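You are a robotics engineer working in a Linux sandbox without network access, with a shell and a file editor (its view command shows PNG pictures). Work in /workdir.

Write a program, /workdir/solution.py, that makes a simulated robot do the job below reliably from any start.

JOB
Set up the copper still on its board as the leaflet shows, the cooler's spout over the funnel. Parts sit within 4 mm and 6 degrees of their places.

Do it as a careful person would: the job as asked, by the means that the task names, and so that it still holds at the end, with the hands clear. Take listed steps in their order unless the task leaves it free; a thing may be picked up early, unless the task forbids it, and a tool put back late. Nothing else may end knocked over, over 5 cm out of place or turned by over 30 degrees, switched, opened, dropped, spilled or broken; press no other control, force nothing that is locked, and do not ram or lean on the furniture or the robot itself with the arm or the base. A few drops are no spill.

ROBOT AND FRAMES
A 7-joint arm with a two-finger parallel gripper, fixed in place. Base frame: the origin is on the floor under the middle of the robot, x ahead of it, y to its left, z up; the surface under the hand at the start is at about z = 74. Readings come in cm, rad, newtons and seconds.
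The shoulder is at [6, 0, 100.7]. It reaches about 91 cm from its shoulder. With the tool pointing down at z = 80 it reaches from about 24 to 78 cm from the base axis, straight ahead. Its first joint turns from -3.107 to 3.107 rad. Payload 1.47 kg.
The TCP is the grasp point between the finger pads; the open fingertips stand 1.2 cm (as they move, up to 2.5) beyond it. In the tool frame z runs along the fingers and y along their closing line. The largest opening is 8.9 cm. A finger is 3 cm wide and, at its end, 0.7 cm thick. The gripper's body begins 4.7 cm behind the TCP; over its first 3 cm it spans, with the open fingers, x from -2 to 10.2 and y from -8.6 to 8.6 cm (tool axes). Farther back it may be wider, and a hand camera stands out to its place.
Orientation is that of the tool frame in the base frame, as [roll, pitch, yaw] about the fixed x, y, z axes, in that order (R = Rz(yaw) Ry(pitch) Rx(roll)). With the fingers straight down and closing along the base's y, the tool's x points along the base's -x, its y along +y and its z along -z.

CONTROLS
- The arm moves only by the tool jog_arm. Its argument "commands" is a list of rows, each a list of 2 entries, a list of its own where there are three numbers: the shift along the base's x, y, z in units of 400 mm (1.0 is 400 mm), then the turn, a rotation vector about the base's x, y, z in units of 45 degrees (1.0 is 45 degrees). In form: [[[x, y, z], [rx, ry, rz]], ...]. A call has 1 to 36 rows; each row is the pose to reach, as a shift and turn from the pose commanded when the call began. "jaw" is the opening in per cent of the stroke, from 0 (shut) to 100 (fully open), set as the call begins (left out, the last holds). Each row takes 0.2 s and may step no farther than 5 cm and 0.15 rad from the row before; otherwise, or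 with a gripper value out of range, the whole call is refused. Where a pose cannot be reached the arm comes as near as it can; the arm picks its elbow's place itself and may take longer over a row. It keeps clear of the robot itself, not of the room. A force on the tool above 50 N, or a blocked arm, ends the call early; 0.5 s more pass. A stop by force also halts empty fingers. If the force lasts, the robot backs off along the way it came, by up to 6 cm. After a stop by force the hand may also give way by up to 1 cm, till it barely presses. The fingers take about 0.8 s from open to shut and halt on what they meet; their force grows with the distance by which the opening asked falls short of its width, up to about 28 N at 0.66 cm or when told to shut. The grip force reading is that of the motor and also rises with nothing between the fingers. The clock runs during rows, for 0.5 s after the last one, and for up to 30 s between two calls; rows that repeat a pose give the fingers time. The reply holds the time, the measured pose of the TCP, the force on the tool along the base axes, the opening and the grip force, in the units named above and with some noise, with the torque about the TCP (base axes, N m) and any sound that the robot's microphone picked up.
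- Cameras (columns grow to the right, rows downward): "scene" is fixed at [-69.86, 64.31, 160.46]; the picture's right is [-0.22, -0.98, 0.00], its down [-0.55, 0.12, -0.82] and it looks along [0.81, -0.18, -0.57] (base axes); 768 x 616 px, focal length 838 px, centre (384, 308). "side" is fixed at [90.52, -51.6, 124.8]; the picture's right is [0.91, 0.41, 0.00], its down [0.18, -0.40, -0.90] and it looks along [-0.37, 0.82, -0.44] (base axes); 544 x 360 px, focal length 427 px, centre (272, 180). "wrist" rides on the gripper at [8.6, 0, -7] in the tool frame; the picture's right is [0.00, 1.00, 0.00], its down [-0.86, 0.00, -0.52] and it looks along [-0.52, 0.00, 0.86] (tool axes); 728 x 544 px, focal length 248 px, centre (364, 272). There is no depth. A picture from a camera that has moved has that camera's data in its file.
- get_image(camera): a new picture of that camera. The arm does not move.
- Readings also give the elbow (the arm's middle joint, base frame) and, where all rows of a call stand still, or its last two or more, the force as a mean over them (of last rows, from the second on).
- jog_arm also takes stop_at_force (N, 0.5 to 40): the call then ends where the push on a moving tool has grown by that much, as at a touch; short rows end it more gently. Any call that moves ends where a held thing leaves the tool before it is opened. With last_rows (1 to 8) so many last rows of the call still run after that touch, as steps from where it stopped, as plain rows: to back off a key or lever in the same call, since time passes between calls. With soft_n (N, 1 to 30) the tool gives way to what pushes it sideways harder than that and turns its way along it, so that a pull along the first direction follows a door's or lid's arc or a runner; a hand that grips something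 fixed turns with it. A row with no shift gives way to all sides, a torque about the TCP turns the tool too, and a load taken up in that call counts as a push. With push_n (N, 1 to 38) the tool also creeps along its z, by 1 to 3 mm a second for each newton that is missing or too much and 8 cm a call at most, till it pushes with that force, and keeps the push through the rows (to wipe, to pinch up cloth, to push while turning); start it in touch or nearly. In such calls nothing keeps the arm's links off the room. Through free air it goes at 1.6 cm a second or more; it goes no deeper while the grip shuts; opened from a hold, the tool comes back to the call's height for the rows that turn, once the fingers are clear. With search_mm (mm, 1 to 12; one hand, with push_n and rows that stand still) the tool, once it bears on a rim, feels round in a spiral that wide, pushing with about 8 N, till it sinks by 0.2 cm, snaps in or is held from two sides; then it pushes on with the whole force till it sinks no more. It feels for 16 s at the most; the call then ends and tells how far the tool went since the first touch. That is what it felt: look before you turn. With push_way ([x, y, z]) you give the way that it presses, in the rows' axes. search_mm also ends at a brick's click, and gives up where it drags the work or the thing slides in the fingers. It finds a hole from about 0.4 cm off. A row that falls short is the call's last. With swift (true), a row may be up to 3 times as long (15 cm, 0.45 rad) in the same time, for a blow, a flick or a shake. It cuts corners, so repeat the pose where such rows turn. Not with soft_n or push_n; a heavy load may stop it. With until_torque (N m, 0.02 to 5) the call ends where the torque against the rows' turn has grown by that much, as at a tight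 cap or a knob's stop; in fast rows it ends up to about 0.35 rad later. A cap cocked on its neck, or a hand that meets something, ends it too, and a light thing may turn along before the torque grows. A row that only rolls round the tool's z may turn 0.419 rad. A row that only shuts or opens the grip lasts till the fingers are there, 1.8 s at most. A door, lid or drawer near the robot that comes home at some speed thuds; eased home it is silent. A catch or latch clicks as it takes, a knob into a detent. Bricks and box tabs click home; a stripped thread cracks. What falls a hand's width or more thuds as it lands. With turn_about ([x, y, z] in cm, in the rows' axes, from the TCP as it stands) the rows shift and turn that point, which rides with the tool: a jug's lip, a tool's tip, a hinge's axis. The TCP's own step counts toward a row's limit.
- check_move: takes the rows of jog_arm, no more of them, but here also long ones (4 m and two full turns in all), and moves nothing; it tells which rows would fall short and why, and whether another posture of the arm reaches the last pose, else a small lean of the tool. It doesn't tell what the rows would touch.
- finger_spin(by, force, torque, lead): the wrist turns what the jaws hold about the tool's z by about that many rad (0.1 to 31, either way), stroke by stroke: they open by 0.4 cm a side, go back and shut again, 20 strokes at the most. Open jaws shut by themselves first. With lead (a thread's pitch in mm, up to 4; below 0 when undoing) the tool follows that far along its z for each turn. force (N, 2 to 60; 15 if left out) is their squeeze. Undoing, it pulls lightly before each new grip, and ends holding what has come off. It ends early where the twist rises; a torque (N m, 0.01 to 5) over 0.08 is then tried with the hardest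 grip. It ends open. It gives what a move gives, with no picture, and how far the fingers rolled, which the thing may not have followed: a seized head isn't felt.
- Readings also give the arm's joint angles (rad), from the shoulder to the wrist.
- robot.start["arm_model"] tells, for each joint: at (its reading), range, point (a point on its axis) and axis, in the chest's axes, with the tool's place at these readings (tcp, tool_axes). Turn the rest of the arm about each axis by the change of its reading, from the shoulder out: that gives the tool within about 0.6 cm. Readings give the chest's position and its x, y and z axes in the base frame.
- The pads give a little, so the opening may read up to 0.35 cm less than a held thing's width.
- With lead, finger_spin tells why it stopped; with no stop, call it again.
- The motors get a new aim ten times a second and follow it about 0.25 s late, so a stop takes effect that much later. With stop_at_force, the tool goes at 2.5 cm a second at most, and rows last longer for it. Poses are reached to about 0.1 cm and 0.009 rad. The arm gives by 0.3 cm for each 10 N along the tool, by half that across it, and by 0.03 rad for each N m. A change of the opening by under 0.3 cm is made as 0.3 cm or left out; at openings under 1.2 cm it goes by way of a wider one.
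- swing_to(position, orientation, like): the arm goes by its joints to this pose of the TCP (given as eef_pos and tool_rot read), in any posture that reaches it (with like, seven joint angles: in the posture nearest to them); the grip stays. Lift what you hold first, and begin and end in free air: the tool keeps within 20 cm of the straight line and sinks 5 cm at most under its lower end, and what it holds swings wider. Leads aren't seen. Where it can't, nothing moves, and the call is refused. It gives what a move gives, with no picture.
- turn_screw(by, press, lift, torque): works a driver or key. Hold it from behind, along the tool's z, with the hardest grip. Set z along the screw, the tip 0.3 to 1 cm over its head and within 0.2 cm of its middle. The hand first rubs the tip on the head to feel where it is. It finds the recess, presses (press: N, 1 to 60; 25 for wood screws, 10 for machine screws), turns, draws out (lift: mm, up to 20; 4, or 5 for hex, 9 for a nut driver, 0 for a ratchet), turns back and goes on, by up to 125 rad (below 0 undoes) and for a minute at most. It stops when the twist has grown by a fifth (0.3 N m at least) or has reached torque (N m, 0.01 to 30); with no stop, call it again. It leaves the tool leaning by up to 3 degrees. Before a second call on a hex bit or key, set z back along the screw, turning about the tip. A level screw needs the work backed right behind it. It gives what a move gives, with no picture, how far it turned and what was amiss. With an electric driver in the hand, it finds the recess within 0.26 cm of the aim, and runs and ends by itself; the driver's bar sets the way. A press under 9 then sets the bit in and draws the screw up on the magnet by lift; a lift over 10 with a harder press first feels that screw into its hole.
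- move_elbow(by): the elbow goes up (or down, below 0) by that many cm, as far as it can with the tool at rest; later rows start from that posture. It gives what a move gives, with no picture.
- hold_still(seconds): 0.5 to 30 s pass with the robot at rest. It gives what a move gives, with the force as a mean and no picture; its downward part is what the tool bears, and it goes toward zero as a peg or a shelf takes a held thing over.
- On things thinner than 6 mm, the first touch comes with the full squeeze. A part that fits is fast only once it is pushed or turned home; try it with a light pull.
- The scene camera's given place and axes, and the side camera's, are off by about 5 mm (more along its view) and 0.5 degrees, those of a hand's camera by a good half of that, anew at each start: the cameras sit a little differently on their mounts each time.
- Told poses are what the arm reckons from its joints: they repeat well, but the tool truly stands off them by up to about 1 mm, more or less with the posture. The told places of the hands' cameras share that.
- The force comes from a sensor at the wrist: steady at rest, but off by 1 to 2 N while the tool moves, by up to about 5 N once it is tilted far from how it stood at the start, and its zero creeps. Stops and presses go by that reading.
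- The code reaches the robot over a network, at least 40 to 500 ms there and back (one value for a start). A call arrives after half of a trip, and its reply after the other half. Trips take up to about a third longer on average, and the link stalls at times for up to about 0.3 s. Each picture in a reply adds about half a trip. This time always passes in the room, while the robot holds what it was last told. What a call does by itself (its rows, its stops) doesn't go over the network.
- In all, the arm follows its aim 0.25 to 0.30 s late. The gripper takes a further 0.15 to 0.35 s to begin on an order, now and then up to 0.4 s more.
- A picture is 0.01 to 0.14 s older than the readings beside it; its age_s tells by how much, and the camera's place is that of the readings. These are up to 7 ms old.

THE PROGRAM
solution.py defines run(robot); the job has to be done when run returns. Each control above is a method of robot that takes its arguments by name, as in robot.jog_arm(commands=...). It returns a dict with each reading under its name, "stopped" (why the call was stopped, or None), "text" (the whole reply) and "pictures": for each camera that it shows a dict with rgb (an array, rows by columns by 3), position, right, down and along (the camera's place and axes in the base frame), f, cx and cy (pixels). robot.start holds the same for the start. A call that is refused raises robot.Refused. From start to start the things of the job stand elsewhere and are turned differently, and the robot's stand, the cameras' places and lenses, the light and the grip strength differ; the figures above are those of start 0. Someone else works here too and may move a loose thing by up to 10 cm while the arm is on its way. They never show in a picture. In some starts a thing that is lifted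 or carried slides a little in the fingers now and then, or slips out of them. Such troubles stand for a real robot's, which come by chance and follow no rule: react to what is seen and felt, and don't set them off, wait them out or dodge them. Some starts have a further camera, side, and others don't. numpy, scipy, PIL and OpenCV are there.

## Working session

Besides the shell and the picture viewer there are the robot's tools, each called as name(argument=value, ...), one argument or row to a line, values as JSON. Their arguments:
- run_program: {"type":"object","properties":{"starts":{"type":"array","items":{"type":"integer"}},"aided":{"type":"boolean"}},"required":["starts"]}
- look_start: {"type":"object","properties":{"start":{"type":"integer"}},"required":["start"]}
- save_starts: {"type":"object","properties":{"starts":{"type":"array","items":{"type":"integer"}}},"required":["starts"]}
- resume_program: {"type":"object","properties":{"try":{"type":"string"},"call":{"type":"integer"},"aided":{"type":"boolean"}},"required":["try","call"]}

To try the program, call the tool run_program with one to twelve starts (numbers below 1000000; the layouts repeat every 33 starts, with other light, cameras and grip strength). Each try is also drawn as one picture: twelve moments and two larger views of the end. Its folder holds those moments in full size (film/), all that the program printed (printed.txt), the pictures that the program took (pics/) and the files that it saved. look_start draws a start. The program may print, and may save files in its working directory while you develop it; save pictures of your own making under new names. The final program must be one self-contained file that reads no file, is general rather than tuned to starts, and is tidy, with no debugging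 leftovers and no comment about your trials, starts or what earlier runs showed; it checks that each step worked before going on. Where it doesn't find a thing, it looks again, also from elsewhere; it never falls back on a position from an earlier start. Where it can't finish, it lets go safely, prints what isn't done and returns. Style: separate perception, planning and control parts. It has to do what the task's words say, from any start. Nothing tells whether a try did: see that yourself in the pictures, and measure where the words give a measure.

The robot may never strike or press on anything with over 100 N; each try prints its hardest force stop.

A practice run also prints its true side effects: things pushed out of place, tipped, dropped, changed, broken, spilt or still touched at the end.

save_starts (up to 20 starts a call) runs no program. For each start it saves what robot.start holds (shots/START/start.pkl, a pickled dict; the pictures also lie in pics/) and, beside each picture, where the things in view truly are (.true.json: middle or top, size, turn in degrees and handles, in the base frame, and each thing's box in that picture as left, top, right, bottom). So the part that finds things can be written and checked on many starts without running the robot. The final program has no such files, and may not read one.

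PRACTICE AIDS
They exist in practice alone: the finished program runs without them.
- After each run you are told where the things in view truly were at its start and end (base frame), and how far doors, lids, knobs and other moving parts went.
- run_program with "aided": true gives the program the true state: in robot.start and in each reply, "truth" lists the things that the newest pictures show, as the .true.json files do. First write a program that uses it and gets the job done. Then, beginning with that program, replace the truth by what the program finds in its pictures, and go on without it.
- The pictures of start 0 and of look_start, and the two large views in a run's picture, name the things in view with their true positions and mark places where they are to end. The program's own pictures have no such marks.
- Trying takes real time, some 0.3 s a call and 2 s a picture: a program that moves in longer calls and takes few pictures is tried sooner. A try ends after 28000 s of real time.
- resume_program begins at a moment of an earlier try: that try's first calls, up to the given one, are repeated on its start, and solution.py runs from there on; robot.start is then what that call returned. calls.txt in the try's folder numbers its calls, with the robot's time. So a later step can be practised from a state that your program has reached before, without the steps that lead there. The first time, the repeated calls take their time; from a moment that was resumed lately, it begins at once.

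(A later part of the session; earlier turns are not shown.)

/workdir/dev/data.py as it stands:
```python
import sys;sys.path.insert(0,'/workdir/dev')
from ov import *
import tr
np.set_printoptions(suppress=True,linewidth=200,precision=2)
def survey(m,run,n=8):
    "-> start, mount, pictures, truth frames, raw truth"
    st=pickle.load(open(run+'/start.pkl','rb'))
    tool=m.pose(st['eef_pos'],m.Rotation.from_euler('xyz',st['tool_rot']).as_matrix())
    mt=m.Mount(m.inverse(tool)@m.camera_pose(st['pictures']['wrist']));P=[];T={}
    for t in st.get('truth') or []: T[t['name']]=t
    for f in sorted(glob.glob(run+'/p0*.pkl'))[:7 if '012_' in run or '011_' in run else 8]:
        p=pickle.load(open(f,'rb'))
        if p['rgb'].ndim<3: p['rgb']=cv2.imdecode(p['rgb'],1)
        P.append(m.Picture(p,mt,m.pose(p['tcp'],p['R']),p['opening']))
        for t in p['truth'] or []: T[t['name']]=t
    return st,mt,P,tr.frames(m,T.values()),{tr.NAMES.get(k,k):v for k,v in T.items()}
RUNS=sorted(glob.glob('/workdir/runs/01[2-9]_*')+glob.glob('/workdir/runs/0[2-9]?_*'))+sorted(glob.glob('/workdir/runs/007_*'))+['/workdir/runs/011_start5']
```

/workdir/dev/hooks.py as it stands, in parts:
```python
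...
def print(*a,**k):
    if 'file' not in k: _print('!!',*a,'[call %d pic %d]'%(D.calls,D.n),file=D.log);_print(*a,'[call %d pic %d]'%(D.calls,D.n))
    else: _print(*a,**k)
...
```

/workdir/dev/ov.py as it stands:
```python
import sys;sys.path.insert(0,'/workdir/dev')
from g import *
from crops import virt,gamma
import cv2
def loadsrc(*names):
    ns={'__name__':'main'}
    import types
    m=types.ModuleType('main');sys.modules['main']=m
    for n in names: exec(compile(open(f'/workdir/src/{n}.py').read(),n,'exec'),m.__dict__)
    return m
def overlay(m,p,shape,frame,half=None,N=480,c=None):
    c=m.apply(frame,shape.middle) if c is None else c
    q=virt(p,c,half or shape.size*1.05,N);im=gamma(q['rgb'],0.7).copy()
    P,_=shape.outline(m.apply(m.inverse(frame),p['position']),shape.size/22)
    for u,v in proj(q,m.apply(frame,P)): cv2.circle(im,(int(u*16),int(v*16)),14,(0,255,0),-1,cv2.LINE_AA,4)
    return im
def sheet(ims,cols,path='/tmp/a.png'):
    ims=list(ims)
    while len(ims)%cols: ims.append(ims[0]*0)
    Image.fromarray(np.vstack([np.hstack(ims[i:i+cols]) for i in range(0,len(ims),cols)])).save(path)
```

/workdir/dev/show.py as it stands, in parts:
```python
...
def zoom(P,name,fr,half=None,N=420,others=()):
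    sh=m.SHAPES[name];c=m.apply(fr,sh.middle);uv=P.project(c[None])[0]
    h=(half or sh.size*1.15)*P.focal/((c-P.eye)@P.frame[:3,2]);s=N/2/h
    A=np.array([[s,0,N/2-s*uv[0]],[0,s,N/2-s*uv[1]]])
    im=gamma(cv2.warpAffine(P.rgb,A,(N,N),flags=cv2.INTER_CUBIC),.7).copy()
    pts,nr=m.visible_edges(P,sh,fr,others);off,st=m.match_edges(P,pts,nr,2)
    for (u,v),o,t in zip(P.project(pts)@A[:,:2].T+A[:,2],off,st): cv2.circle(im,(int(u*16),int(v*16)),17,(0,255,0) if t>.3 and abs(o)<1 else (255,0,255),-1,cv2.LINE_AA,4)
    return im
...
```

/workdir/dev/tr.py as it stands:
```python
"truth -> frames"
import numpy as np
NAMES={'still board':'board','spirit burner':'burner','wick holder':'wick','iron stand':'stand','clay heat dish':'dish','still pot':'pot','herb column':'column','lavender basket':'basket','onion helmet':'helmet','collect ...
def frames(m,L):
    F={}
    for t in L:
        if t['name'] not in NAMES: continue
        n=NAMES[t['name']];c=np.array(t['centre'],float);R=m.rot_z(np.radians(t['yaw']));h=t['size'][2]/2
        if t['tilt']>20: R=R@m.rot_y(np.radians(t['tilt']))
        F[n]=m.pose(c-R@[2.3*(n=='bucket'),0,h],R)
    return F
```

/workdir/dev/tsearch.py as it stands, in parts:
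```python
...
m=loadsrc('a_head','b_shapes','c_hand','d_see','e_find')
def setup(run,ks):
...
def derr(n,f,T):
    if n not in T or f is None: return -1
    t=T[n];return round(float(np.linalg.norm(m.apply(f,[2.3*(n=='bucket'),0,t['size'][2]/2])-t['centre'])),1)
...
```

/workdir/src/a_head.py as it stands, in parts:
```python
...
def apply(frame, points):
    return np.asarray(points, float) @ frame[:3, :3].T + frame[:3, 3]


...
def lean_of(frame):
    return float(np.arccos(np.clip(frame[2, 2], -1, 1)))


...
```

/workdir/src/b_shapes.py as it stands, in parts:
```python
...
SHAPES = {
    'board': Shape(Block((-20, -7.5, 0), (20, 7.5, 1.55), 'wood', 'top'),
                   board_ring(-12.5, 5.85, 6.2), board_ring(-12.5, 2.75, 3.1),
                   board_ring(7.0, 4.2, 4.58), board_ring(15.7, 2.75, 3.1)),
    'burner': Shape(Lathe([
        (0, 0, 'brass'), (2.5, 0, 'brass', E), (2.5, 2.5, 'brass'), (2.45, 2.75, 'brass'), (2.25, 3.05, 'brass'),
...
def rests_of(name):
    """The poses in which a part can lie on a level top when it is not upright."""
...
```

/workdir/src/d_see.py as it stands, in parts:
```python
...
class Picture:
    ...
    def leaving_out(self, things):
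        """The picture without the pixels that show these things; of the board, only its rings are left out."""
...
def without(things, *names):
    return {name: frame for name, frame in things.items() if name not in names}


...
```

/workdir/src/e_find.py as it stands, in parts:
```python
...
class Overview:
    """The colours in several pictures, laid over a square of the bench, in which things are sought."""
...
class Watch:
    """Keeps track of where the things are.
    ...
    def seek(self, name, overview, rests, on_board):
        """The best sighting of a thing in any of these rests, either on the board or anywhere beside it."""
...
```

```bash
cd /workdir; cut -c1-220 runs/020_start112/log.txt | head -150
```

```text
  call 2 swing_to {} -> [ 18.05 -46.42 106.99] F [-0.1 -0.6 -0.3] open 8.89 0.0  q [-1.28 -0.36 -0.03  2.29 -0.02  0.71  0.02]
 [pic 0 call 4 9s]
 [pic 1 call 6 14s]
 [pic 2 call 8 18s]
 [pic 3 call 10 22s]
 [pic 4 call 12 27s]
 [pic 5 call 14 30s]
 [pic 6 call 16 35s]
 [pic 7 call 18 42s]
  _sight board sc 0.83 sup 0.61 n 2223  err [-0.12  0.04 -0.09] lean 0.0/0 dyaw -0.5 at [ 55.98 -24.66  73.91] 8s
  _sight leaflet sc 0.97 sup 0.76 n 323   at [ 73.61 -49.72  74.  ] 1s
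  _sight pedestal sc 0.81 sup 0.56 n 490  err [-0.07  0.05 -0.04] lean 0.0/0 at [ 63.43 -51.15  73.96] 0s
  _sight dish sc 0.87 sup 0.69 n 482  err [ 0.17 -0.11 -0.02] lean 0.0/0 at [37.17 25.09 73.98] 0s
  _sight pot sc 0.91 sup 0.74 n 399  err [-0.04  0.03  0.  ] lean 0.0/0 at [45.66  7.23 74.  ] 3s
  _sight bucket sc 1.07 sup 0.84 n 552  err [ 0.06  0.16 -0.03] lean 0.0/0 dyaw 0.4 at [ 42.95 -53.59  73.97] 1s
  _sight stand sc 0.97 sup 0.78 n 1456  err [-0.03 -0.   -0.02] lean 0.0/0 dyaw 0.3 at [60.97  8.8  73.98] 3s
  _sight cradle sc 0.80 sup 0.70 n 371   at [ 42.3  -65.85  74.39] 2s
  _sight pipe sc 1.03 sup 0.81 n 279  err [ 0.02  0.08 -0.05] lean 0.0/0 dyaw 0.1 at [ 42.22 -65.92  74.4 ] 1s
  _sight helmet sc 0.91 sup 0.71 n 280  err [-0.01  0.07  0.  ] lean 0.0/0 at [ 41.09 -36.43  74.  ] 3s
  _sight coil sc 0.97 sup 0.83 n 314  err [0.02 0.06 0.  ] lean 0.0/0 at [ 25.72 -55.64  74.  ] 1s
  _sight column sc 1.04 sup 0.86 n 433  err [-0.12  0.08  0.  ] lean 0.0/0 at [29.38 -1.82 74.  ] 1s
  _sight burner sc 0.85 sup 0.63 n 271  err [-0.08  0.11 -0.  ] lean 0.0/0 at [41.72 -7.49 74.  ] 1s
  _sight basket sc 0.94 sup 0.74 n 396  err [-0.05  0.11 -0.  ] lean 0.0/0 at [ 38.55 -23.89  74.  ] 1s
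  _sight flask sc 0.89 sup 0.70 n 328  err [-0.05  0.11 -0.  ] lean 0.0/0 at [ 29.45 -40.29  74.  ] 1s
  _sight rack sc 1.07 sup 0.94 n 428   at [ 27.65 -18.92  74.01] 3s
  _sight funnel sc 1.09 sup 0.92 n 285  err [-0.09  0.07 -0.  ] lean 0.0/0 at [ 36.41 -15.13  74.  ] 1s
  _sight thermometer sc 0.84 sup 0.65 n 242  err [-0.09  0.06  0.05] lean 0.0/0 at [ 31.31 -21.54  74.  ] 1s
  _sight wick sc 0.88 sup 0.67 n 170  err [-0.13  0.05  0.05] lean 0.0/0 at [ 31.67 -31.45  74.  ] 0s
  follow board sc 0.97 sup 0.75 n 2220 moved [ 0.01 -0.   -0.02] 0.0deg err [-0.08  0.06 -0.11] lean 0.0/0 dyaw -0.4
  follow leaflet sc 1.13 sup 0.92 n 308 moved [-0.01  0.01  0.02] 0.0deg 
  follow pedestal sc 1.07 sup 0.82 n 485 moved [-0.    0.    0.01] 0.0deg err [-0.08  0.08 -0.03] lean 0.0/0
  follow dish sc 1.06 sup 0.87 n 458 moved [ 0.01 -0.01  0.02] 0.0deg err [-0.05 -0.02 -0.01] lean 0.0/0
  follow pot sc 0.91 sup 0.74 n 396 moved [ 0.   -0.01  0.  ] 0.0deg err [-0.03  0.02  0.  ] lean 0.0/0
  follow bucket sc 1.05 sup 0.82 n 552 moved [-0.   -0.02 -0.02] 0.2deg err [ 0.04  0.17 -0.05] lean 0.0/0 dyaw 0.1
  follow stand sc 0.97 sup 0.78 n 1451 moved [ 0.01  0.01 -0.  ] 0.0deg err [-0.03  0.   -0.03] lean 0.0/0 dyaw 0.3
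  follow cradle sc 0.87 sup 0.73 n 345 moved [ 0.01 -0.   -0.01] 0.1deg 
  follow pipe sc 1.04 sup 0.82 n 279 moved [0.   0.   0.01] 0.0deg err [ 0.01  0.1  -0.04] lean 0.0/0 dyaw 0.1
  follow helmet sc 0.90 sup 0.69 n 285 moved [ 0.01  0.   -0.  ] 0.0deg err [-0.    0.08 -0.  ] lean 0.0/0
  follow coil sc 0.96 sup 0.82 n 314 moved [0.01 0.01 0.  ] 0.0deg err [0.02 0.07 0.01] lean 0.0/0
  follow column sc 1.06 sup 0.89 n 433 moved [-0. -0.  0.] 0.0deg err [-0.11  0.07  0.  ] lean 0.0/0
  follow burner sc 0.85 sup 0.63 n 271 moved [-0.01 -0.   -0.  ] 0.0deg err [-0.08  0.11 -0.  ] lean 0.0/0
  follow basket sc 0.98 sup 0.77 n 396 moved [-0. -0. -0.] 0.0deg err [-0.04  0.11 -0.01] lean 0.0/0
  follow flask sc 0.87 sup 0.68 n 326 moved [-0.    0.01 -0.  ] 0.0deg err [-0.06  0.13 -0.  ] lean 0.0/0
  follow rack sc 1.14 sup 0.99 n 409 moved [ 0.   -0.    0.01] 0.0deg 
  follow funnel sc 1.07 sup 0.90 n 285 moved [-0.  0.  0.] 0.0deg err [-0.08  0.07  0.  ] lean 0.0/0
  follow thermometer sc 0.87 sup 0.68 n 242 moved [0.   0.01 0.  ] 0.0deg err [-0.09  0.07  0.05] lean 0.0/0
  follow wick sc 0.88 sup 0.66 n 170 moved [ 0.    0.01 -0.  ] 0.0deg err [-0.14  0.06  0.04] lean 0.0/0
mount [ 0.03  0.08 -0.22] [-0.13  0.   -0.13] missing []
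  call 19 jog_arm {'jaw': 63.1} -> [ 32.31 -21.56  84.8 ] F [0.1 0.  0.2] open 5.62 0.0  q [-0.5  -0.24 -0.2   2.67 -0.07  0.72 -0.64]
 [pic 8 call 20 121s]
  follow thermometer sc 0.86 sup 0.71 n 113 moved [0.01 0.   0.  ] 0.0deg err [-0.08  0.06  0.06] lean 0.0/0
  call 21 jog_arm {'stop_at_force': 4.0} -> [ 32.29 -21.49  77.89] F [-0.2 -0.1  0.3] open 5.62 0.1 
  call 22 jog_arm {'jaw': 0.0} -> [ 32.29 -21.49  77.89] F [-0.3  0.   0.3] open 3.1 27.8  q [-0.48 -0.02 -0.21  2.72 -0.01  0.45 -0.68]
  call 25 jog_arm {'jaw': 48.4} -> [ 46.92 -18.66  98.73] F [ 0.  -0.4  0.2] open 4.36 0.1  q [-0.37 -0.08 -0.06  2.07 -0.01  1.15 -0.24] heard: thud, thud
  call 26 jog_arm {'jaw': 0.0} -> [ 46.92 -18.66  98.75] F [ 0.2 -0.2  0.3] open 0.0 23.2  q [-0.37 -0.08 -0.06  2.07 -0.01  1.15 -0.24]
 [pic 9 call 29 140s]
 [pic 10 call 31 145s]
 [pic 11 call 33 153s]
  check basket sc 0.24 sup 0.19 n 281 moved [ 0.07 -0.01 -0.  ] 0.0deg err [ 0.34  0.91 -0.01] lean 0.0/0
  at_seat basket sc 0.14 sup 0.32 n 34 moved [0.15 0.4  0.  ] 0.0deg err [-8.77 23.38 18.51] lean 0.0/0
  _sight basket sc 1.00 sup 0.81 n 266  err [-0.02  0.09 -0.  ] lean 0.0/0 at [ 38.28 -24.71  74.  ] 0s
  at_seat thermometer sc 0.00 sup 0.00 n 0 moved [0. 0. 0.] 0.0deg err [  4.16 -57.49  30.71] lean 0.0/180
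  _sight thermometer sc 0.51 sup 0.36 n 109  err [ 3.5  10.16 -0.61] lean 64.9/180 at [52.26  0.5  74.35] 24s
 [pic 12 call 35 209s]
 [pic 13 call 37 214s]
 [pic 14 call 39 221s]
  at_seat thermometer sc 0.00 sup 0.00 n 0 moved [0. 0. 0.] 0.0deg err [  4.16 -57.49  30.71] lean 0.0/180
  _sight thermometer sc 0.53 sup 0.43 n 167  err [-2.3   1.39 -0.09] lean 88.2/180 at [44.51 -5.57 75.56] 16s
!! DROP thermometer h16 [pics 9-14 true [47.8, -8.4, 75.7] tilt 180; err [-2.3   1.39 -0.09] lean 88.2/180] NO PLAN 143s [call 39 pic 15]
  call 40 jog_arm {'jaw': 76.6} -> [ 36.33 -15.2   85.  ] F [0.3 0.  0.4] open 6.84 0.1  q [-0.36 -0.25 -0.1   2.67 -0.04  0.72  0.08]
 [pic 15 call 41 260s]
  follow funnel sc 1.10 sup 0.95 n 148 moved [-0.02 -0.04  0.  ] 0.0deg err [-0.1   0.04  0.  ] lean 0.0/0
  check thermometer sc 0.15 sup 0.10 n 115 moved [-0.05 -0.03 -0.  ] 0.0deg err [-2.34  1.36 -0.09] lean 88.2/180
!! funnel setback not where it was: the thermometer [call 41 pic 16]
 [pic 16 call 43 264s]
 [pic 17 call 45 268s]
 [pic 18 call 47 273s]
  at_seat thermometer sc 0.00 sup 0.00 n 0 moved [0. 0. 0.] 0.0deg err [  4.16 -57.49  30.71] lean 0.0/180
  _sight thermometer sc 0.83 sup 0.76 n 161  err [-0.09  0.05  0.08] lean 180.0/180 at [47.71 -8.35 77.53] 9s
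 [pic 19 call 49 294s]
 [pic 20 call 51 299s]
 [pic 21 call 53 308s]
  at_seat thermometer sc 0.00 sup 0.00 n 0 moved [0. 0. 0.] 0.0deg err [  4.16 -57.49  30.71] lean 0.0/180
  _sight thermometer sc 0.84 sup 0.73 n 220  err [-0.07  0.07  0.08] lean 180.0/180 at [47.73 -8.33 77.53] 0s
!! DROP funnel h-1 [pics 16-21 true [36.5, -15.2, 75.9] tilt 0; err [-0.1   0.04  0.  ] lean 0.0/0] 67s [call 53 pic 22]
  call 54 jog_arm {'jaw': 51.8} -> [ 31.64 -31.47  83.92] F [0.1 0.2 0.5] open 4.64 0.0  q [-0.83  0.   -0.06  2.45  0.01  0.7   0.16]
 [pic 22 call 55 318s]
  follow wick sc 0.86 sup 0.68 n 90 moved [ 0.04  0.01 -0.  ] 0.0deg err [-0.1   0.06  0.05] lean 0.0/0
  call 56 jog_arm {'stop_at_force': 4.0} -> [ 31.71 -31.47  76.93] F [0.  0.2 0.5] open 4.64 0.0 
  call 57 jog_arm {'jaw': 0.0} -> [ 31.71 -31.48  76.93] F [0.  0.1 0.5] open 2.12 28.1  q [-0.82  0.18 -0.06  2.49  0.02  0.46  0.14]
  call 60 jog_arm {'jaw': 37.4} -> [ 45.43 -24.64  85.85] F [0.2 0.  0.4] open 3.28 0.0  q [-0.62  0.13  0.07  2.22 -0.01  0.79  0.13]
  call 61 jog_arm {'jaw': 0.0} -> [ 45.34 -24.67  85.9 ] F [ 0.1 -0.1  0.3] open 0.0 22.8  q [-0.63  0.12  0.07  2.23 -0.01  0.78  0.12]
 [pic 23 call 64 343s]
 [pic 24 call 66 349s]
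 [pic 25 call 68 358s]
  check helmet sc -0.23 sup 0.06 n 162 moved [-0.01 -0.    0.  ] 0.0deg err [0.48 8.17 0.  ] lean 0.0/0
  at_seat helmet sc 0.00 sup 0.00 n 0 moved [0. 0. 0.] 0.0deg err [-11.21  42.77  21.51] lean 0.0/0
  _sight helmet sc 0.99 sup 0.79 n 163  err [-0.04  0.04 -0.  ] lean 0.0/0 at [ 40.56 -44.56  74.  ] 1s
  at_seat wick sc 0.17 sup 0.20 n 137 moved [ 0.1  -0.45 -0.  ] 0.0deg err [ 7.73 23.36  4.96] lean 0.0/90
  _sight wick sc 0.86 sup 0.62 n 133  err [-0.1   0.04 -0.01] lean 87.4/90 at [ 35.44 -30.27  75.01] 3s
 [pic 26 call 70 379s]
 [pic 27 call 72 386s]
 [pic 28 call 74 396s]
  at_seat wick sc 0.17 sup 0.10 n 7 moved [0.37 0.13 0.  ] 0.0deg err [ 7.99 23.94  4.96] lean 0.0/90
  _sight wick sc 0.89 sup 0.65 n 132  err [-0.04  0.08 -0.01] lean 89.5/90 at [ 35.49 -30.21  75.08] 0s
== wick ASIDE call 74 412s tilt 90 [-0.84 41.96 77.34  1.45  0.    0.01] [-0.75 49.93 77.29  0.69  0.    0.31] q3 0.2
!! aside wick [call 74 pic 29]
  call 75 jog_arm {'jaw': 51.8} -> [ 34.08 -31.31  84.41] F [0.4 0.1 0.5] open 4.57 0.0  q [-0.7   0.03 -0.13  2.39 -0.    0.72 -1.45]
 [pic 29 call 76 436s]
  follow wick sc 0.89 sup 0.67 n 90 moved [-0.05 -0.03 -0.07] 1.5deg err [-0.09  0.05 -0.03] lean 87.9/90
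  call 77 jog_arm {'stop_at_force': 4.0} -> [ 33.94 -31.25  77.28] F [0.2 0.  0.5] open 4.57 0.0 
  call 78 jog_arm {'jaw': 0.0} -> [ 33.95 -31.26  77.3 ] F [0.4 0.  0.3] open 2.12 27.6  q [-0.7   0.21 -0.13  2.44 -0.01  0.5  -1.43]
 [pic 30 call 81 453s]
  in_hand wick sc 0.59 sup 0.59 n 78 moved [-0.02 -0.01 -0.01] 0.1deg err [-0.03  0.07  0.01] lean 72.0/74
  call 82 jog_arm {'stop_at_force': 3.0} -> [ 42.58 -34.03  77.28] F [ 0.2 -0.1  0.6] open 2.12 27.9 stopped in row 20: the force on the tool changed by as much 
  touch short 0.02 [ 0.02 -0.05  0.02]
  call 83 jog_arm {'jaw': 51.8} -> [ 42.57 -34.03  77.28] F [ 0.2 -0.1  0.4] open 4.64 0.1  q [-0.54  0.55 -0.15  1.86 -0.13  0.99 -0.55]
 [pic 31 call 85 467s]
  at_seat wick sc 0.87 sup 0.64 n 90 moved [-0.01  0.05 -0.14] 3.8deg err [-0.07  0.09 -0.02] lean 68.3/71
 [pic 32 call 87 473s]
 [pic 33 call 89 480s]
 [pic 34 call 91 489s]
  at_seat wick sc 0.80 sup 0.55 n 316 moved [ 0.07  0.05 -0.05] 2.0deg err [-0.    0.12  0.02] lean 70.0/71
  PLACED wick misfit 0.45 [ 22.67 -11.69  -3.79] TRUE [ 20.97 -13.34  -3.87] 71
== wick ASIDE call 91 493s tilt 60 [-0.77 48.81 77.14 -2.44  0.    0.18] [-0.83 43.83 77.38 -2.57  0.   -1.05] q3 -0.3
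!! aside wick [call 91 pic 35]
  call 92 jog_arm {'jaw': 51.8} -> [ 39.9  -33.88  84.08] F [-0.1  0.   0. ] open 4.64 0.1  q [-0.47  0.16 -0.35  2.29  0.32  0.59  2.14]
 [pic 35 call 93 504s]
  follow wick sc 1.09 sup 0.86 n 86 moved [ 0.01  0.01 -0.  ] 0.5deg err [0.01 0.13 0.03] lean 69.6/71
  call 94 jog_arm {'stop_at_force': 4.0} -> [ 41.15 -33.82  77.18] F [0.  0.  0.2] open 4.64 0.0 
  call 95 jog_arm {'jaw': 0.0} -> [ 41.15 -33.83  77.19] F [0.  0.1 0.3] open 2.12 28.0  q [-0.55  0.34 -0.23  2.28  0.45  0.42  2.05]
 [pic 36 call 98 522s]
  in_hand wick sc 0.59 sup 0.59 n 69 moved [-0.05  0.05 -0.23] 0.1deg err [-0.08  0.08 -0.18] lean 0.4/3
  call 99 jog_arm {'stop_at_force': 3.0} -> [ 35.62 -32.44  77.42] F [ 0.  -0.7  1.3] open 2.12 27.8 stopped in row 21: the force on the tool changed by as much 
  touch short -0.19 [ 0.01 -0.06 -0.19]
  call 100 jog_arm {'jaw': 51.8} -> [ 35.62 -32.44  77.42] F [ 0.2 -0.7  0.8] open 4.64 0.2  q [-0.35  1.05 -0.43  1.28 -0.07  1.82  2.64]
 [pic 37 call 102 534s]
  at_seat wick sc 0.87 sup 0.70 n 86 moved [ 0.16  0.01 -0.  ] 0.0deg err [-0.03  0.04  0.05] lean 0.0/0
  PLACED wick misfit 0.46 [ 21.2  -21.36  -4.31] TRUE [ 21.04 -21.48  -4.45] 0
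!! DROP wick h9 [pics 23-28 true [34.1, -31.3, 75.1] tilt 90; err [-0.04  0.08 -0.01] lean 89.5/90] moved: err [-0.    0.12  0.02] lean 70.0/71 moved: err [-0.03  0.04  0.05] lean 0.0/0 224s [call 102 pic 38]
  call 103 jog_arm {'jaw': 42.8} -> [ 38.3  -24.72  87.1 ] F [0.2 0.  0.2] open 3.85 0.1  q [ 0.22 -0.1  -0.87  2.41 -0.11  0.8  -0.04]
 [pic 38 call 104 544s]
  follow basket sc 1.04 sup 0.84 n 171 moved [0.01 0.   0.01] 0.0deg err [-0.02  0.09  0.  ] lean 0.0/0
  call 105 jog_arm {'stop_at_force': 4.0} -> [ 38.32 -24.73  80.15] F [ 0.1 -0.1  0.3] open 3.85 0.1 
  call 106 jog_arm {'jaw': 0.0} -> [ 38.32 -24.73  80.15] F [ 0.2 -0.1  0.2] open 1.33 27.6  q [ 0.2   0.14 -0.84  2.47  0.2   0.58 -0.28]
  call 109 jog_arm {'jaw': 28.5} -> [ 56.31 -12.76 104.11] F [ 0.1 -0.2  0. ] open 2.52 0.1  q [ 0.35  0.17 -0.66  1.66  0.11  1.35 -0.01] heard: thud
  call 110 jog_arm {'jaw': 0.0} -> [ 56.3  -12.78 104.13] F [ 0.  -0.1  0. ] open 0.0 21.5  q [ 0.35  0.17 -0.66  1.66  0.11  1.35 -0.01]
 [pic 39 call 113 561s]
 [pic 40 call 115 565s]
 [pic 41 call 117 571s]
```

```bash
cd /workdir; grep -v "^ \[pic\|follow" runs/020_start112/log.txt | cut -c1-200 | sed -n '78,100p'; echo; grep DROP runs/020_start11*/log.txt | cut -c1-330; cd dev; python3 show.py 020_start112 39 40 41 44
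```

```text
!! DROP wick h9 [pics 23-28 true [34.1, -31.3, 75.1] tilt 90; err [-0.04  0.08 -0.01] lean 89.5/90] moved: err [-0.    0.12  0.02] lean 70.0/71 moved: err [-0.03  0.04  0.05] lean 0.0/0 224s [call 102
  call 103 jog_arm {'jaw': 42.8} -> [ 38.3  -24.72  87.1 ] F [0.2 0.  0.2] open 3.85 0.1  q [ 0.22 -0.1  -0.87  2.41 -0.11  0.8  -0.04]
  call 105 jog_arm {'stop_at_force': 4.0} -> [ 38.32 -24.73  80.15] F [ 0.1 -0.1  0.3] open 3.85 0.1 
  call 106 jog_arm {'jaw': 0.0} -> [ 38.32 -24.73  80.15] F [ 0.2 -0.1  0.2] open 1.33 27.6  q [ 0.2   0.14 -0.84  2.47  0.2   0.58 -0.28]
  call 109 jog_arm {'jaw': 28.5} -> [ 56.31 -12.76 104.11] F [ 0.1 -0.2  0. ] open 2.52 0.1  q [ 0.35  0.17 -0.66  1.66  0.11  1.35 -0.01] heard: thud
  call 110 jog_arm {'jaw': 0.0} -> [ 56.3  -12.78 104.13] F [ 0.  -0.1  0. ] open 0.0 21.5  q [ 0.35  0.17 -0.66  1.66  0.11  1.35 -0.01]
  at_seat basket sc 0.00 sup 0.00 n 0 moved [0. 0. 0.] 0.0deg err [-27.11  31.27  17.41] lean 0.0/90
  _sight basket sc 0.33 sup 0.26 n 173  err [-15.87  19.21  -2.16] lean 118.6/90 at [ 41.05 -16.49  77.38] 21s
  at_seat basket sc 0.00 sup 0.00 n 0 moved [0. 0. 0.] 0.0deg err [-27.11  31.27  17.41] lean 0.0/90
  _sight basket sc 0.29 sup 0.15 n 188  err [32.44  6.05 -2.16] lean 119.2/90 at [ 86.34 -26.79  77.41] 39s
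  at_seat basket sc 0.00 sup 0.00 n 0 moved [0. 0. 0.] 0.0deg err [-27.11  31.27  17.41] lean 0.0/90
  _sight basket sc 0.29 sup 0.15 n 188  err [32.44  6.05 -2.16] lean 119.2/90 at [ 86.34 -26.79  77.41] 40s
!! DROP basket h21 [pics 39-49 true [56.5, -33.1, 78.1] tilt 90; NOT FOUND] 187s [call 133 pic 50]
  call 134 jog_arm {'jaw': 52.9} -> [ 40.5  -44.59  89.41] F [ 0.2 -0.3  0.4] open 4.68 0.1  q [-0.35  0.47 -0.66  1.75  0.33  1.05 -0.35]
  call 136 jog_arm {'stop_at_force': 4.0} -> [ 40.54 -44.49  82.35] F [ 0.4 -0.3  0.4] open 4.68 0.1 
  call 137 jog_arm {'jaw': 0.0} -> [ 40.57 -44.48  82.42] F [ 0.1 -0.3  0.3] open 2.27 28.2  q [-0.38  0.56 -0.61  1.81  0.4   0.89 -0.39]
  call 140 jog_arm {'jaw': 39.1} -> [ 55.29 -19.68 103.86] F [0.4 0.  0.3] open 3.46 0.1  q [ 0.06  0.2  -0.49  1.62  0.09  1.35 -0.02]
  call 141 jog_arm {'jaw': 0.0} -> [ 55.28 -19.72 103.84] F [ 0.4 -0.4  0.3] open 0.0 20.4  q [ 0.06  0.2  -0.49  1.62  0.09  1.35 -0.02]
  at_seat helmet sc 0.00 sup 0.00 n 0 moved [0. 0. 0.] 0.0deg err [-26.41  11.97  20.51] lean 0.0/125
  _sight helmet sc 0.70 sup 0.64 n 214  err [-0.07  0.05 -0.1 ] lean 123.0/125 at [ 57.85 -11.48  80.62] 13s
  at_seat helmet sc 0.00 sup 0.00 n 0 moved [0. 0. 0.] 0.0deg err [-26.41  11.97  20.51] lean 0.0/125
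  _sight helmet sc 0.71 sup 0.65 n 212  err [ 0.02  0.02 -0.09] lean 122.8/125 at [ 57.86 -11.43  80.62] 2s
== helmet ASIDE call 154 819s tilt 105 [-0.35 50.07 78.99  1.21  0.01 -0.31] [-0.61 39.52 81.22  0.    0.    0.65] q3 -0.6

runs/020_start112/log.txt:!! DROP thermometer h16 [pics 9-14 true [47.8, -8.4, 75.7] tilt 180; err [-2.3   1.39 -0.09] lean 88.2/180] NO PLAN 143s [call 39 pic 15]
runs/020_start112/log.txt:!! DROP funnel h-1 [pics 16-21 true [36.5, -15.2, 75.9] tilt 0; err [-0.1   0.04  0.  ] lean 0.0/0] 67s [call 53 pic 22]
runs/020_start112/log.txt:!! DROP wick h9 [pics 23-28 true [34.1, -31.3, 75.1] tilt 90; err [-0.04  0.08 -0.01] lean 89.5/90] moved: err [-0.    0.12  0.02] lean 70.0/71 moved: err [-0.03  0.04  0.05] lean 0.0/0 224s [call 102 pic 38]
runs/020_start112/log.txt:!! DROP basket h21 [pics 39-49 true [56.5, -33.1, 78.1] tilt 90; NOT FOUND] 187s [call 133 pic 50]
runs/020_start112/log.txt:!! DROP helmet h18 [pics 51-56 true [55.8, -13.8, 78.7] tilt 125; err [ 0.02  0.02 -0.09] lean 122.8/125] moved: err [-0.06  0.09  0.05] lean 66.3/67 moved: err [-0.11  0.04  0.  ] lean 0.0/0 166s [call 176 pic 63]
runs/020_start112/log.txt:!! DROP flask h9 [pics 64-74 true [-646.7, 934.4, -6002.1] tilt 140; NOT FOUND] 268s [call 209 pic 75]
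runs/020_start112/log.txt:!! DROP burner h9 [pics 76-78 true [41.7, -11.4, 76.1] tilt 0; err [ 0.    0.07 -0.  ] lean 0.0/0] 63s [call 224 pic 79]
runs/020_start112/log.txt:!! DROP column h17 [pics 80-85 true [45.8, -14.8, 76.9] tilt 90; err [-0.07  0.06  0.  ] lean 89.9/90] moved: err [-0.02  0.05  0.  ] lean 0.0/0 143s [call 258 pic 89]
runs/020_start112/log.txt:!! DROP coil h8 [pics 90-92 true [27.5, -52.9, 79.8] tilt 0; err [-0.03  0.13 -0.  ] lean 0.0/0] 54s [call 275 pic 93]
runs/020_start112/log.txt:!! DROP pipe h9 [pics 94-99 true [43.6, -76.2, 75.1] tilt 96; err [-0.08  0.16  0.07] lean 93.5/96 dyaw 0.2] NO PLAN 67s [call 296 pic 100]
runs/020_start113/log.txt:!! DROP funnel h9 [pics 9-14 true [62.8, -3.1, 75.4] tilt 66; err [-0.02  0.02  0.07] lean 66.1/66] moved: err [-0.07 -0.    0.01] lean 0.0/0 145s [call 50 pic 18]
runs/020_start113/log.txt:!! DROP thermometer h12 [pics 19-24 true [43.5, 22.0, 75.7] tilt 180; err [-0.05 -0.07  0.08] lean 180.0/180] NO PLAN 90s [call 71 pic 25]
runs/020_start113/log.txt:!! DROP coil h12 [pics 26-39 true [78.2, -45.7, 5.8] tilt 0; NOT FOUND] 235s [call 110 pic 40]
runs/020_start113/log.txt:!! DROP pot h10 [pics 41-43 true [38.4, 32.0, 78.2] tilt 0; err [-0.02 -0.02 -0.01] lean 0.0/0] 47s [call 125 pic 44]
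runs/020_start113/log.txt:!! DROP dish h6 [pics 45-47 true [26.5, 50.3, 75.0] tilt 0; err [ 0.    0.02 -0.02] lean 0.0/0] 37s [call 141 pic 48]
runs/020_start113/log.txt:!! DROP bucket h9 [pics 49-54 true [75.0, 9.0, 78.9] tilt 13; err [ 8.61  0.89 10.07] lean 24.6/13 dyaw -7.8] NO PLAN 186s [call 162 pic 55]
runs/020_start113/log.txt:!! DROP stand h5 [pics 56-58 true [41.8, 57.1, 77.9] tilt 0; err [ 0.03 -0.02 -0.01] lean 0.0/0 dyaw -0.1] 73s [call 177 pic 59]
runs/020_start113/log.txt:!! DROP basket h8 [pics 60-65 true [57.9, 14.4, 77.0] tilt 0; err [-0.08 -0.06 -0.  ] lean 0.0/0] 164s [call 198 pic 66]
```

View /tmp/a.png

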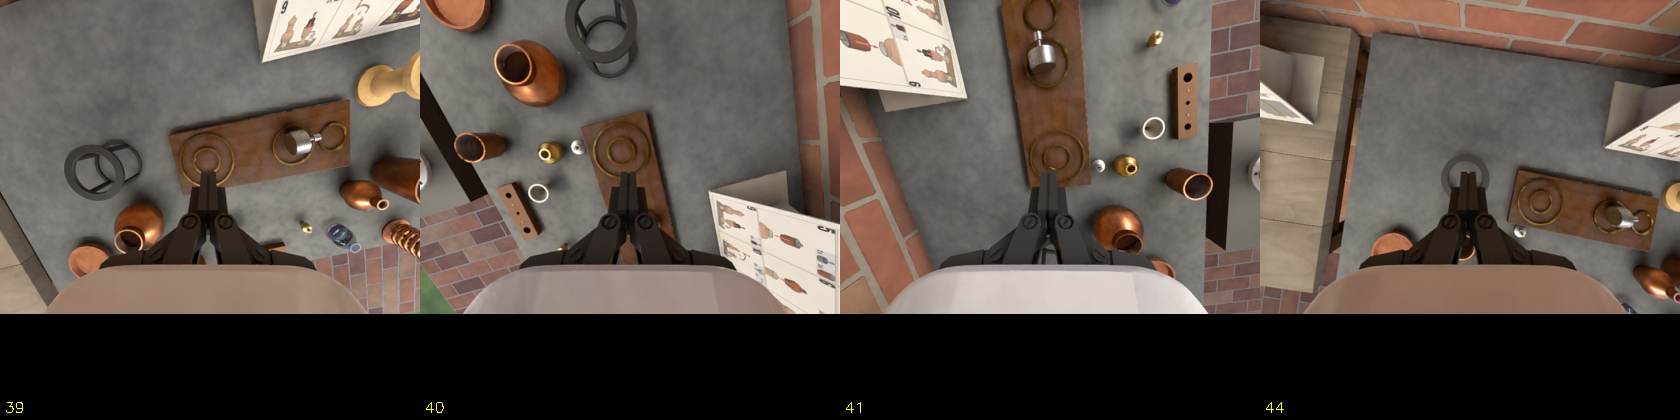

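```bash
cd /workdir/dev; export OMP_NUM_THREADS=1; python3 tsearch.py 020_start112 39,40,41 basket 56.3,-12.8 26; cat > /tmp/q.py <<'E'
import sys;sys.path.insert(0,'/workdir/dev')
from tsearch import *
for n in m.STEP_OF: print(n,[(round(np.degrees(m.lean_of(r))),round(r[2,3],1)) for r in m.rests_of(n)])
E
python3 /tmp/q.py
```

```text
gone [] [('basket', [56.5, -33.1, 78.1], 90)]
   at_seat basket  sc 0.00 sup 0.00 n 0 err 44.9 ('lean 0/90', array([29.4, -1.8, 92.5])) 0s
   seek basket (1, False) sc 0.22 sup 0.32 n 101 err 40.6 ('lean 0/90', array([64.2,  6.7, 74. ])) 4s
   seek basket (3, False) sc 0.38 sup 0.30 n 128 err 24.6 ('lean 120/90', array([ 41.7, -14.1,  77.4])) 9s
   seek basket (1, True) sc 0.03 sup 0.26 n 202 err 0.8 ('lean 0/90', array([ 56.5, -32.5,  75.5])) 3s
   seek basket (3, True) sc 0.26 sup 0.21 n 183 err 10.6 ('lean 117/90', array([ 46.3, -25.5,  78.9])) 10s
{}
burner [(90, np.float64(2.5)), (136, np.float64(3.8)), (180, np.float64(4.2))]
wick [(72, np.float64(0.6)), (90, np.float64(1.1)), (122, np.float64(2.1))]
stand [(180, np.float64(7.8)), (90, np.float64(5.6)), (90, np.float64(5.6))]
dish [(180, np.float64(2.0))]
pot [(72, np.float64(4.6)), (126, np.float64(7.2)), (180, np.float64(8.4))]
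column [(90, np.float64(2.9)), (180, np.float64(5.8))]
basket [(90, np.float64(2.4)), (118, np.float64(3.4)), (180, np.float64(6.0))]
helmet [(68, np.float64(2.2)), (124, np.float64(5.1)), (180, np.float64(7.4))]
flask [(114, np.float64(3.3)), (180, np.float64(5.6)), (90, np.float64(2.5))]
funnel [(64, np.float64(0.7)), (180, np.float64(3.8))]
pedestal [(90, np.float64(4.0)), (180, np.float64(9.2))]
bucket [(180, np.float64(8.6)), (86, np.float64(4.0)), (86, np.float64(4.0))]
coil [(96, np.float64(3.6)), (180, np.float64(11.6))]
pipe [(92, np.float64(1.4)), (92, np.float64(1.4))]
thermometer [(64, np.float64(0.3)), (180, np.float64(3.5)), (90, np.float64(1.6))]
```

```bash
cd /workdir/dev; export OMP_NUM_THREADS=1; cat tr.py | head -40; cat > /tmp/q.py <<'E'
import sys;sys.path.insert(0,'/workdir/dev')
from tsearch import *
from show import zoom
from ov import sheet
w,P,T=setup('020_start112',[39,40,41]);print(T['basket'])
of=m.Watch._fits_at
best=[]
def g(s,n,frames,pics):
    r=of(s,n,frames,pics);print(len(frames),m.apply(frames[0],m.SHAPES[n].middle).round(1),[(round(x.support,2),round(x.colour,2),round(np.degrees(m.lean_of(x.frame))),derr(n,x.frame,T)) for x in r]);best.extend(r);return r
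m.Watch._fits_at=g
ov=m.Overview(P,np.array([56.3,-12.8,74]),26).leaving_out(m.without(w.things,'rack'))
r=w.seek('basket',ov,m.rests_of('basket'),True)
b=min(best,key=lambda x:derr('basket',x.frame,T))
sheet([zoom(p,'basket',b.frame,6) for p in P],3)
E
python3 /tmp/q.py
```

```text
"truth -> frames"
import numpy as np
NAMES={'still board':'board','spirit burner':'burner','wick holder':'wick','iron stand':'stand','clay heat dish':'dish','still pot':'pot','herb column':'column','lavender basket':'basket','onion helmet':'helmet','collecting flask':'flask','enamel funnel':'funnel','cooler pedestal':'pedestal','cooler bucket':'bucket','cooling coil':'coil','swan neck pipe':'pipe','dial thermometer':'thermometer'}
def frames(m,L):
    F={}
    for t in L:
        if t['name'] not in NAMES: continue
        n=NAMES[t['name']];c=np.array(t['centre'],float);R=m.rot_z(np.radians(t['yaw']));h=t['size'][2]/2
        if t['tilt']>20: R=R@m.rot_y(np.radians(t['tilt']))
        F[n]=m.pose(c-R@[2.3*(n=='bucket'),0,h],R)
    return F
{'name': 'lavender basket', 'centre': [56.5, -33.1, 78.1], 'size': [4.9, 4.9, 6.0], 'yaw': -179.0, 'tilt': 90, 'foot_top_z': [75.0, 81.1]}
18 [50.3 -4.3 77.5] [(0.2, -0.02, 114, 27.2), (0.15, 0.16, 121, 30.1), (0.18, 0.05, 112, 27.8), (0.17, 0.12, 119, 29.0), (0.18, 0.2, 122, 31.9)]
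19 [ 49.3 -18.8  77.5] [(0.13, 0.11, 117, 16.0), (0.13, 0.11, 180, 15.2), (0.12, 0.16, 118, 15.8), (0.09, 0.16, 118, 16.7), (0.13, 0.09, 119, 16.5)]
16 [ 49.3 -15.3  77.5] [(0.14, 0.12, 180, 20.6), (0.18, 0.16, 119, 22.6), (0.17, 0.15, 119, 21.3), (0.2, 0.15, 121, 22.7), (0.13, 0.03, 120, 20.2)]
19 [ 48.8 -23.8  77.5] [(0.09, 0.15, 118, 15.1), (0.14, 0.11, 180, 15.2), (0.13, 0.16, 119, 14.6), (0.08, 0.16, 118, 14.1), (0.14, 0.07, 119, 13.3)]
19 [ 48.8 -29.8  77.5] [(0.19, 0.12, 180, 10.3), (0.12, 0.13, 117, 11.1), (0.21, 0.14, 117, 10.6), (0.06, 0.15, 89, 10.3), (0.2, -0.05, 115, 8.0)]
16 [ 48.3 -35.8  77.5] [(0.18, 0.1, 120, 10.6), (0.17, 0.02, 119, 10.0), (0.17, 0.11, 89, 10.5), (0.17, 0.03, 180, 9.7), (0.12, 0.05, 118, 10.2)]
8 [ 64.3 -11.3  77.5] [(0.28, -0.52, 88, 21.9), (0.24, -0.2, 93, 23.9), (0.14, -0.01, 121, 22.8), (0.11, -0.06, 118, 23.4), (0.11, -0.02, 117, 23.1)]
17 [64.3 -5.3 77.5] [(0.08, 0.04, 89, 28.4), (0.14, 0.0, 118, 28.8), (0.1, 0.1, 119, 29.4), (0.13, 0.01, 118, 29.1), (0.09, 0.04, 119, 28.6)]
```

View /tmp/a.png

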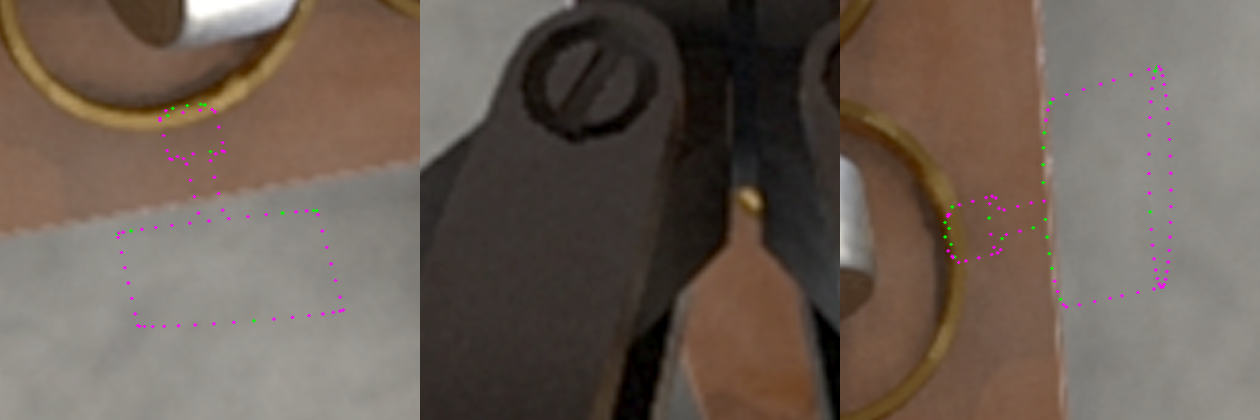

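```bash
cd /workdir; grep -v "follow" runs/020_start113/log.txt | cut -c1-200 | awk '/pic 49 /,/DROP bucket/'; cd dev; python3 show.py 020_start113 49 50 51 52 53 54;  grep -h -B3 -A12 "left the tool\|slipped" ../runs/01[4-9]*/log.txt | grep -v "follow\|pic " | cut -c1-210 | head -70
```

```text
 [pic 49 call 152 686s]
 [pic 50 call 154 690s]
 [pic 51 call 156 693s]
  at_seat bucket sc 0.03 sup 0.13 n 728 moved [-0.11  0.03  0.  ] 167.2deg err [5.96 1.97 9.55] lean 0.0/13 dyaw -173.5
  _sight bucket sc 0.52 sup 0.46 n 411  err [-18.76  28.61   2.95] lean 87.5/13 dyaw -10.6 at [52.61 35.22 79.64] 51s
 [pic 52 call 158 769s]
 [pic 53 call 160 773s]
 [pic 54 call 162 778s]
  at_seat bucket sc 0.57 sup 0.54 n 24 moved [ 0.52  0.56 -0.04] 24.6deg err [ 8.61  0.89 10.07] lean 24.6/13 dyaw -7.8
  _sight bucket sc 0.56 sup 0.50 n 481  err [-23.2   32.82  -0.42] lean 88.3/13 dyaw 173.1 at [50.38 37.27 79.54] 66s
!! DROP bucket h9 [pics 49-54 true [75.0, 9.0, 78.9] tilt 13; err [ 8.61  0.89 10.07] lean 24.6/13 dyaw -7.8] NO PLAN 186s [call 162 pic 55]
  touch short 9.30 [ 0.2  -0.04  9.3 ]
  call 64 jog_arm {'stop_at_force': 3.0} -> [41.1  51.56 89.7 ] F [ 0.4 -0.3 -3.2] open 0.6 27.6 stopped in row 15: the force on the tool changed by as much 
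  check burner sc 0.46 sup 0.36 n 97 moved [ 0.04 -0.05 -0.  ] 0.0deg err [-0.34 -0.53 -0.45] lean 0.0/90
  check wick sc 0.36 sup 0.23 n 112 moved [ 0.04 -0.09 -0.  ] 0.0deg err [-8.3   6.16  3.4 ] lean 0.0/90
  at_seat stand sc 0.04 sup 0.29 n 1084 moved [ 0.25 -0.11  0.  ] 11.5deg err [ -3.98   4.77 -12.36] lean 0.0/89 dyaw -31.5
  _sight stand sc 0.00 sup 0.00 n 0  
--
  call 79 jog_arm {'stop_at_force': 4.0} -> [ 44.07 -19.43  79.56] F [-0.5 -0.1 -0.4] open 8.28 0.1 
  call 80 jog_arm {'jaw': 0.0} -> [ 44.06 -19.4   79.59] F [-0.2  0.  -0.4] open 5.75 27.7 
  call 82 jog_arm {} -> [ 44.1  -19.43  97.71] F [-0.5 -0.4 -0.2] open 2.83 2.3 stopped in row 7: the held thing left the tool; the commande
  check helmet sc 0.29 sup 0.18 n 67 moved [-0.   -0.01  0.  ] 0.0deg err [0.13 1.33 0.  ] lean 0.0/0
  at_seat column sc 0.22 sup 0.30 n 124 moved [-0.01 -0.02 -0.  ] 0.0deg err [16.94  8.74 16.96] lean 0.0/0
  _sight helmet sc 0.52 sup 0.25 n 103  err [11.87 10.41  0.85] lean 124.2/0 at [ 53.86 -17.51  80.63] 9s
  _sight column sc 0.99 sup 0.78 n 239  err [ 0.06  0.05 -0.  ] lean 0.0/0 at [ 42.36 -20.65  74.  ] 1s
  at_seat helmet sc 0.08 sup 0.17 n 40 moved [-0.51  0.02 -0.  ] 0.0deg err [-1.14 10.17 21.57] lean 0.0/0
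--
  call 63 jog_arm {'stop_at_force': 4.0} -> [62.17 15.76 82.04] F [ 0.3 -0.2  0. ] open 4.33 0.1 
  call 64 jog_arm {'jaw': 0.0} -> [62.18 15.8  82.11] F [-1.1  0.4  0.8] open 1.8 27.7  q [ 0.23  0.56  0.07  1.71 -0.09  0.9   0.47]
  call 66 jog_arm {} -> [59.8  14.59 94.12] F [ 0.2  0.1 -0.3] open 0.0 22.7 stopped in row 6: the held thing left the tool; the commande q [ 0.22  0.33  0.07  1.7  -0.07  1.14  0.42]
  check funnel sc 0.46 sup 0.51 n 137 moved [-0.03  0.01  0.  ] 0.0deg err [ 0.03 -0.16  0.07] lean 68.8/66
  at_seat stand sc -0.09 sup 0.20 n 939 moved [-0.2   0.08  0.  ] 0.5deg err [ -6.57 -30.76   1.55] lean 0.0/0 dyaw -35.7
  _sight stand sc 0.89 sup 0.81 n 1100  err [-0.    0.09 -0.04] lean 0.0/0 dyaw 0.1 at [60.4  22.49 73.96] 6s
  at_seat pipe sc 0.00 sup 0.00 n 0 moved [0. 0. 0.] 0.0deg err [-2.03  5.26 21.19] lean 0.0/0 dyaw 97.7
  _sight pipe sc 0.46 sup 0.28 n 278  err [11.56 50.14 -3.36] lean 92.1/0 dyaw 95.4 at [ 59.38 -10.33  76.96] 20s
--
  call 186 jog_arm {'stop_at_force': 4.0} -> [ 42.79 -61.08  84.87] F [-0.2 -0.3 -0.6] open 3.6 0.1 
  call 187 jog_arm {'jaw': 0.0} -> [ 42.8  -61.08  84.88] F [-0.1 -0.2 -0.5] open 1.2 26.5  q [-1.12  0.95  0.09  0.99  0.08  1.13 -1.1 ]
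  call 188 jog_arm {} -> [ 42.8  -61.09  88.02] F [ 0.1 -0.5 -0.2] open 0.0 22.5 stopped in row 5: the held thing left the tool; the commande q [-1.12  0.93  0.09  0.93  0.08  1.2  -1.1 ]
  at_seat pipe sc 0.00 sup 0.00 n 0 moved [0. 0. 0.] 0.0deg err [11.15 42.69 21.29] lean 0.0/0 dyaw 86.8
  _sight pipe sc 0.96 sup 0.78 n 601  err [ 0.02  0.01 -0.02] lean 0.0/0 dyaw -0.1 at [ 42.32 -60.99  74.43] 2s
== pipe call 195 996s tilt 10 [-1.03 71.25 84.83  1.03 -0.   -0.17] [ -0.36  50.7  106.14   1.87   0.    -0.17] q3 -0.0
  call 196 jog_arm {'jaw': 40.5} -> [ 41.51 -61.03  91.72] F [ 0.1  0.  -0.8] open 3.6 0.1  q [-1.11  0.87  0.04  0.92  0.14  1.27 -1.12]
  call 198 jog_arm {'stop_at_force': 4.0} -> [ 42.91 -61.02  84.89] F [ 0.2  0.1 -0.9] open 3.6 0.0 
  call 199 jog_arm {'jaw': 0.0} -> [ 42.9  -61.01  84.88] F [ 0.3 -0.3 -0.8] open 1.2 27.0  q [-1.09  0.95  0.04  0.99  0.13  1.13 -1.12]
```

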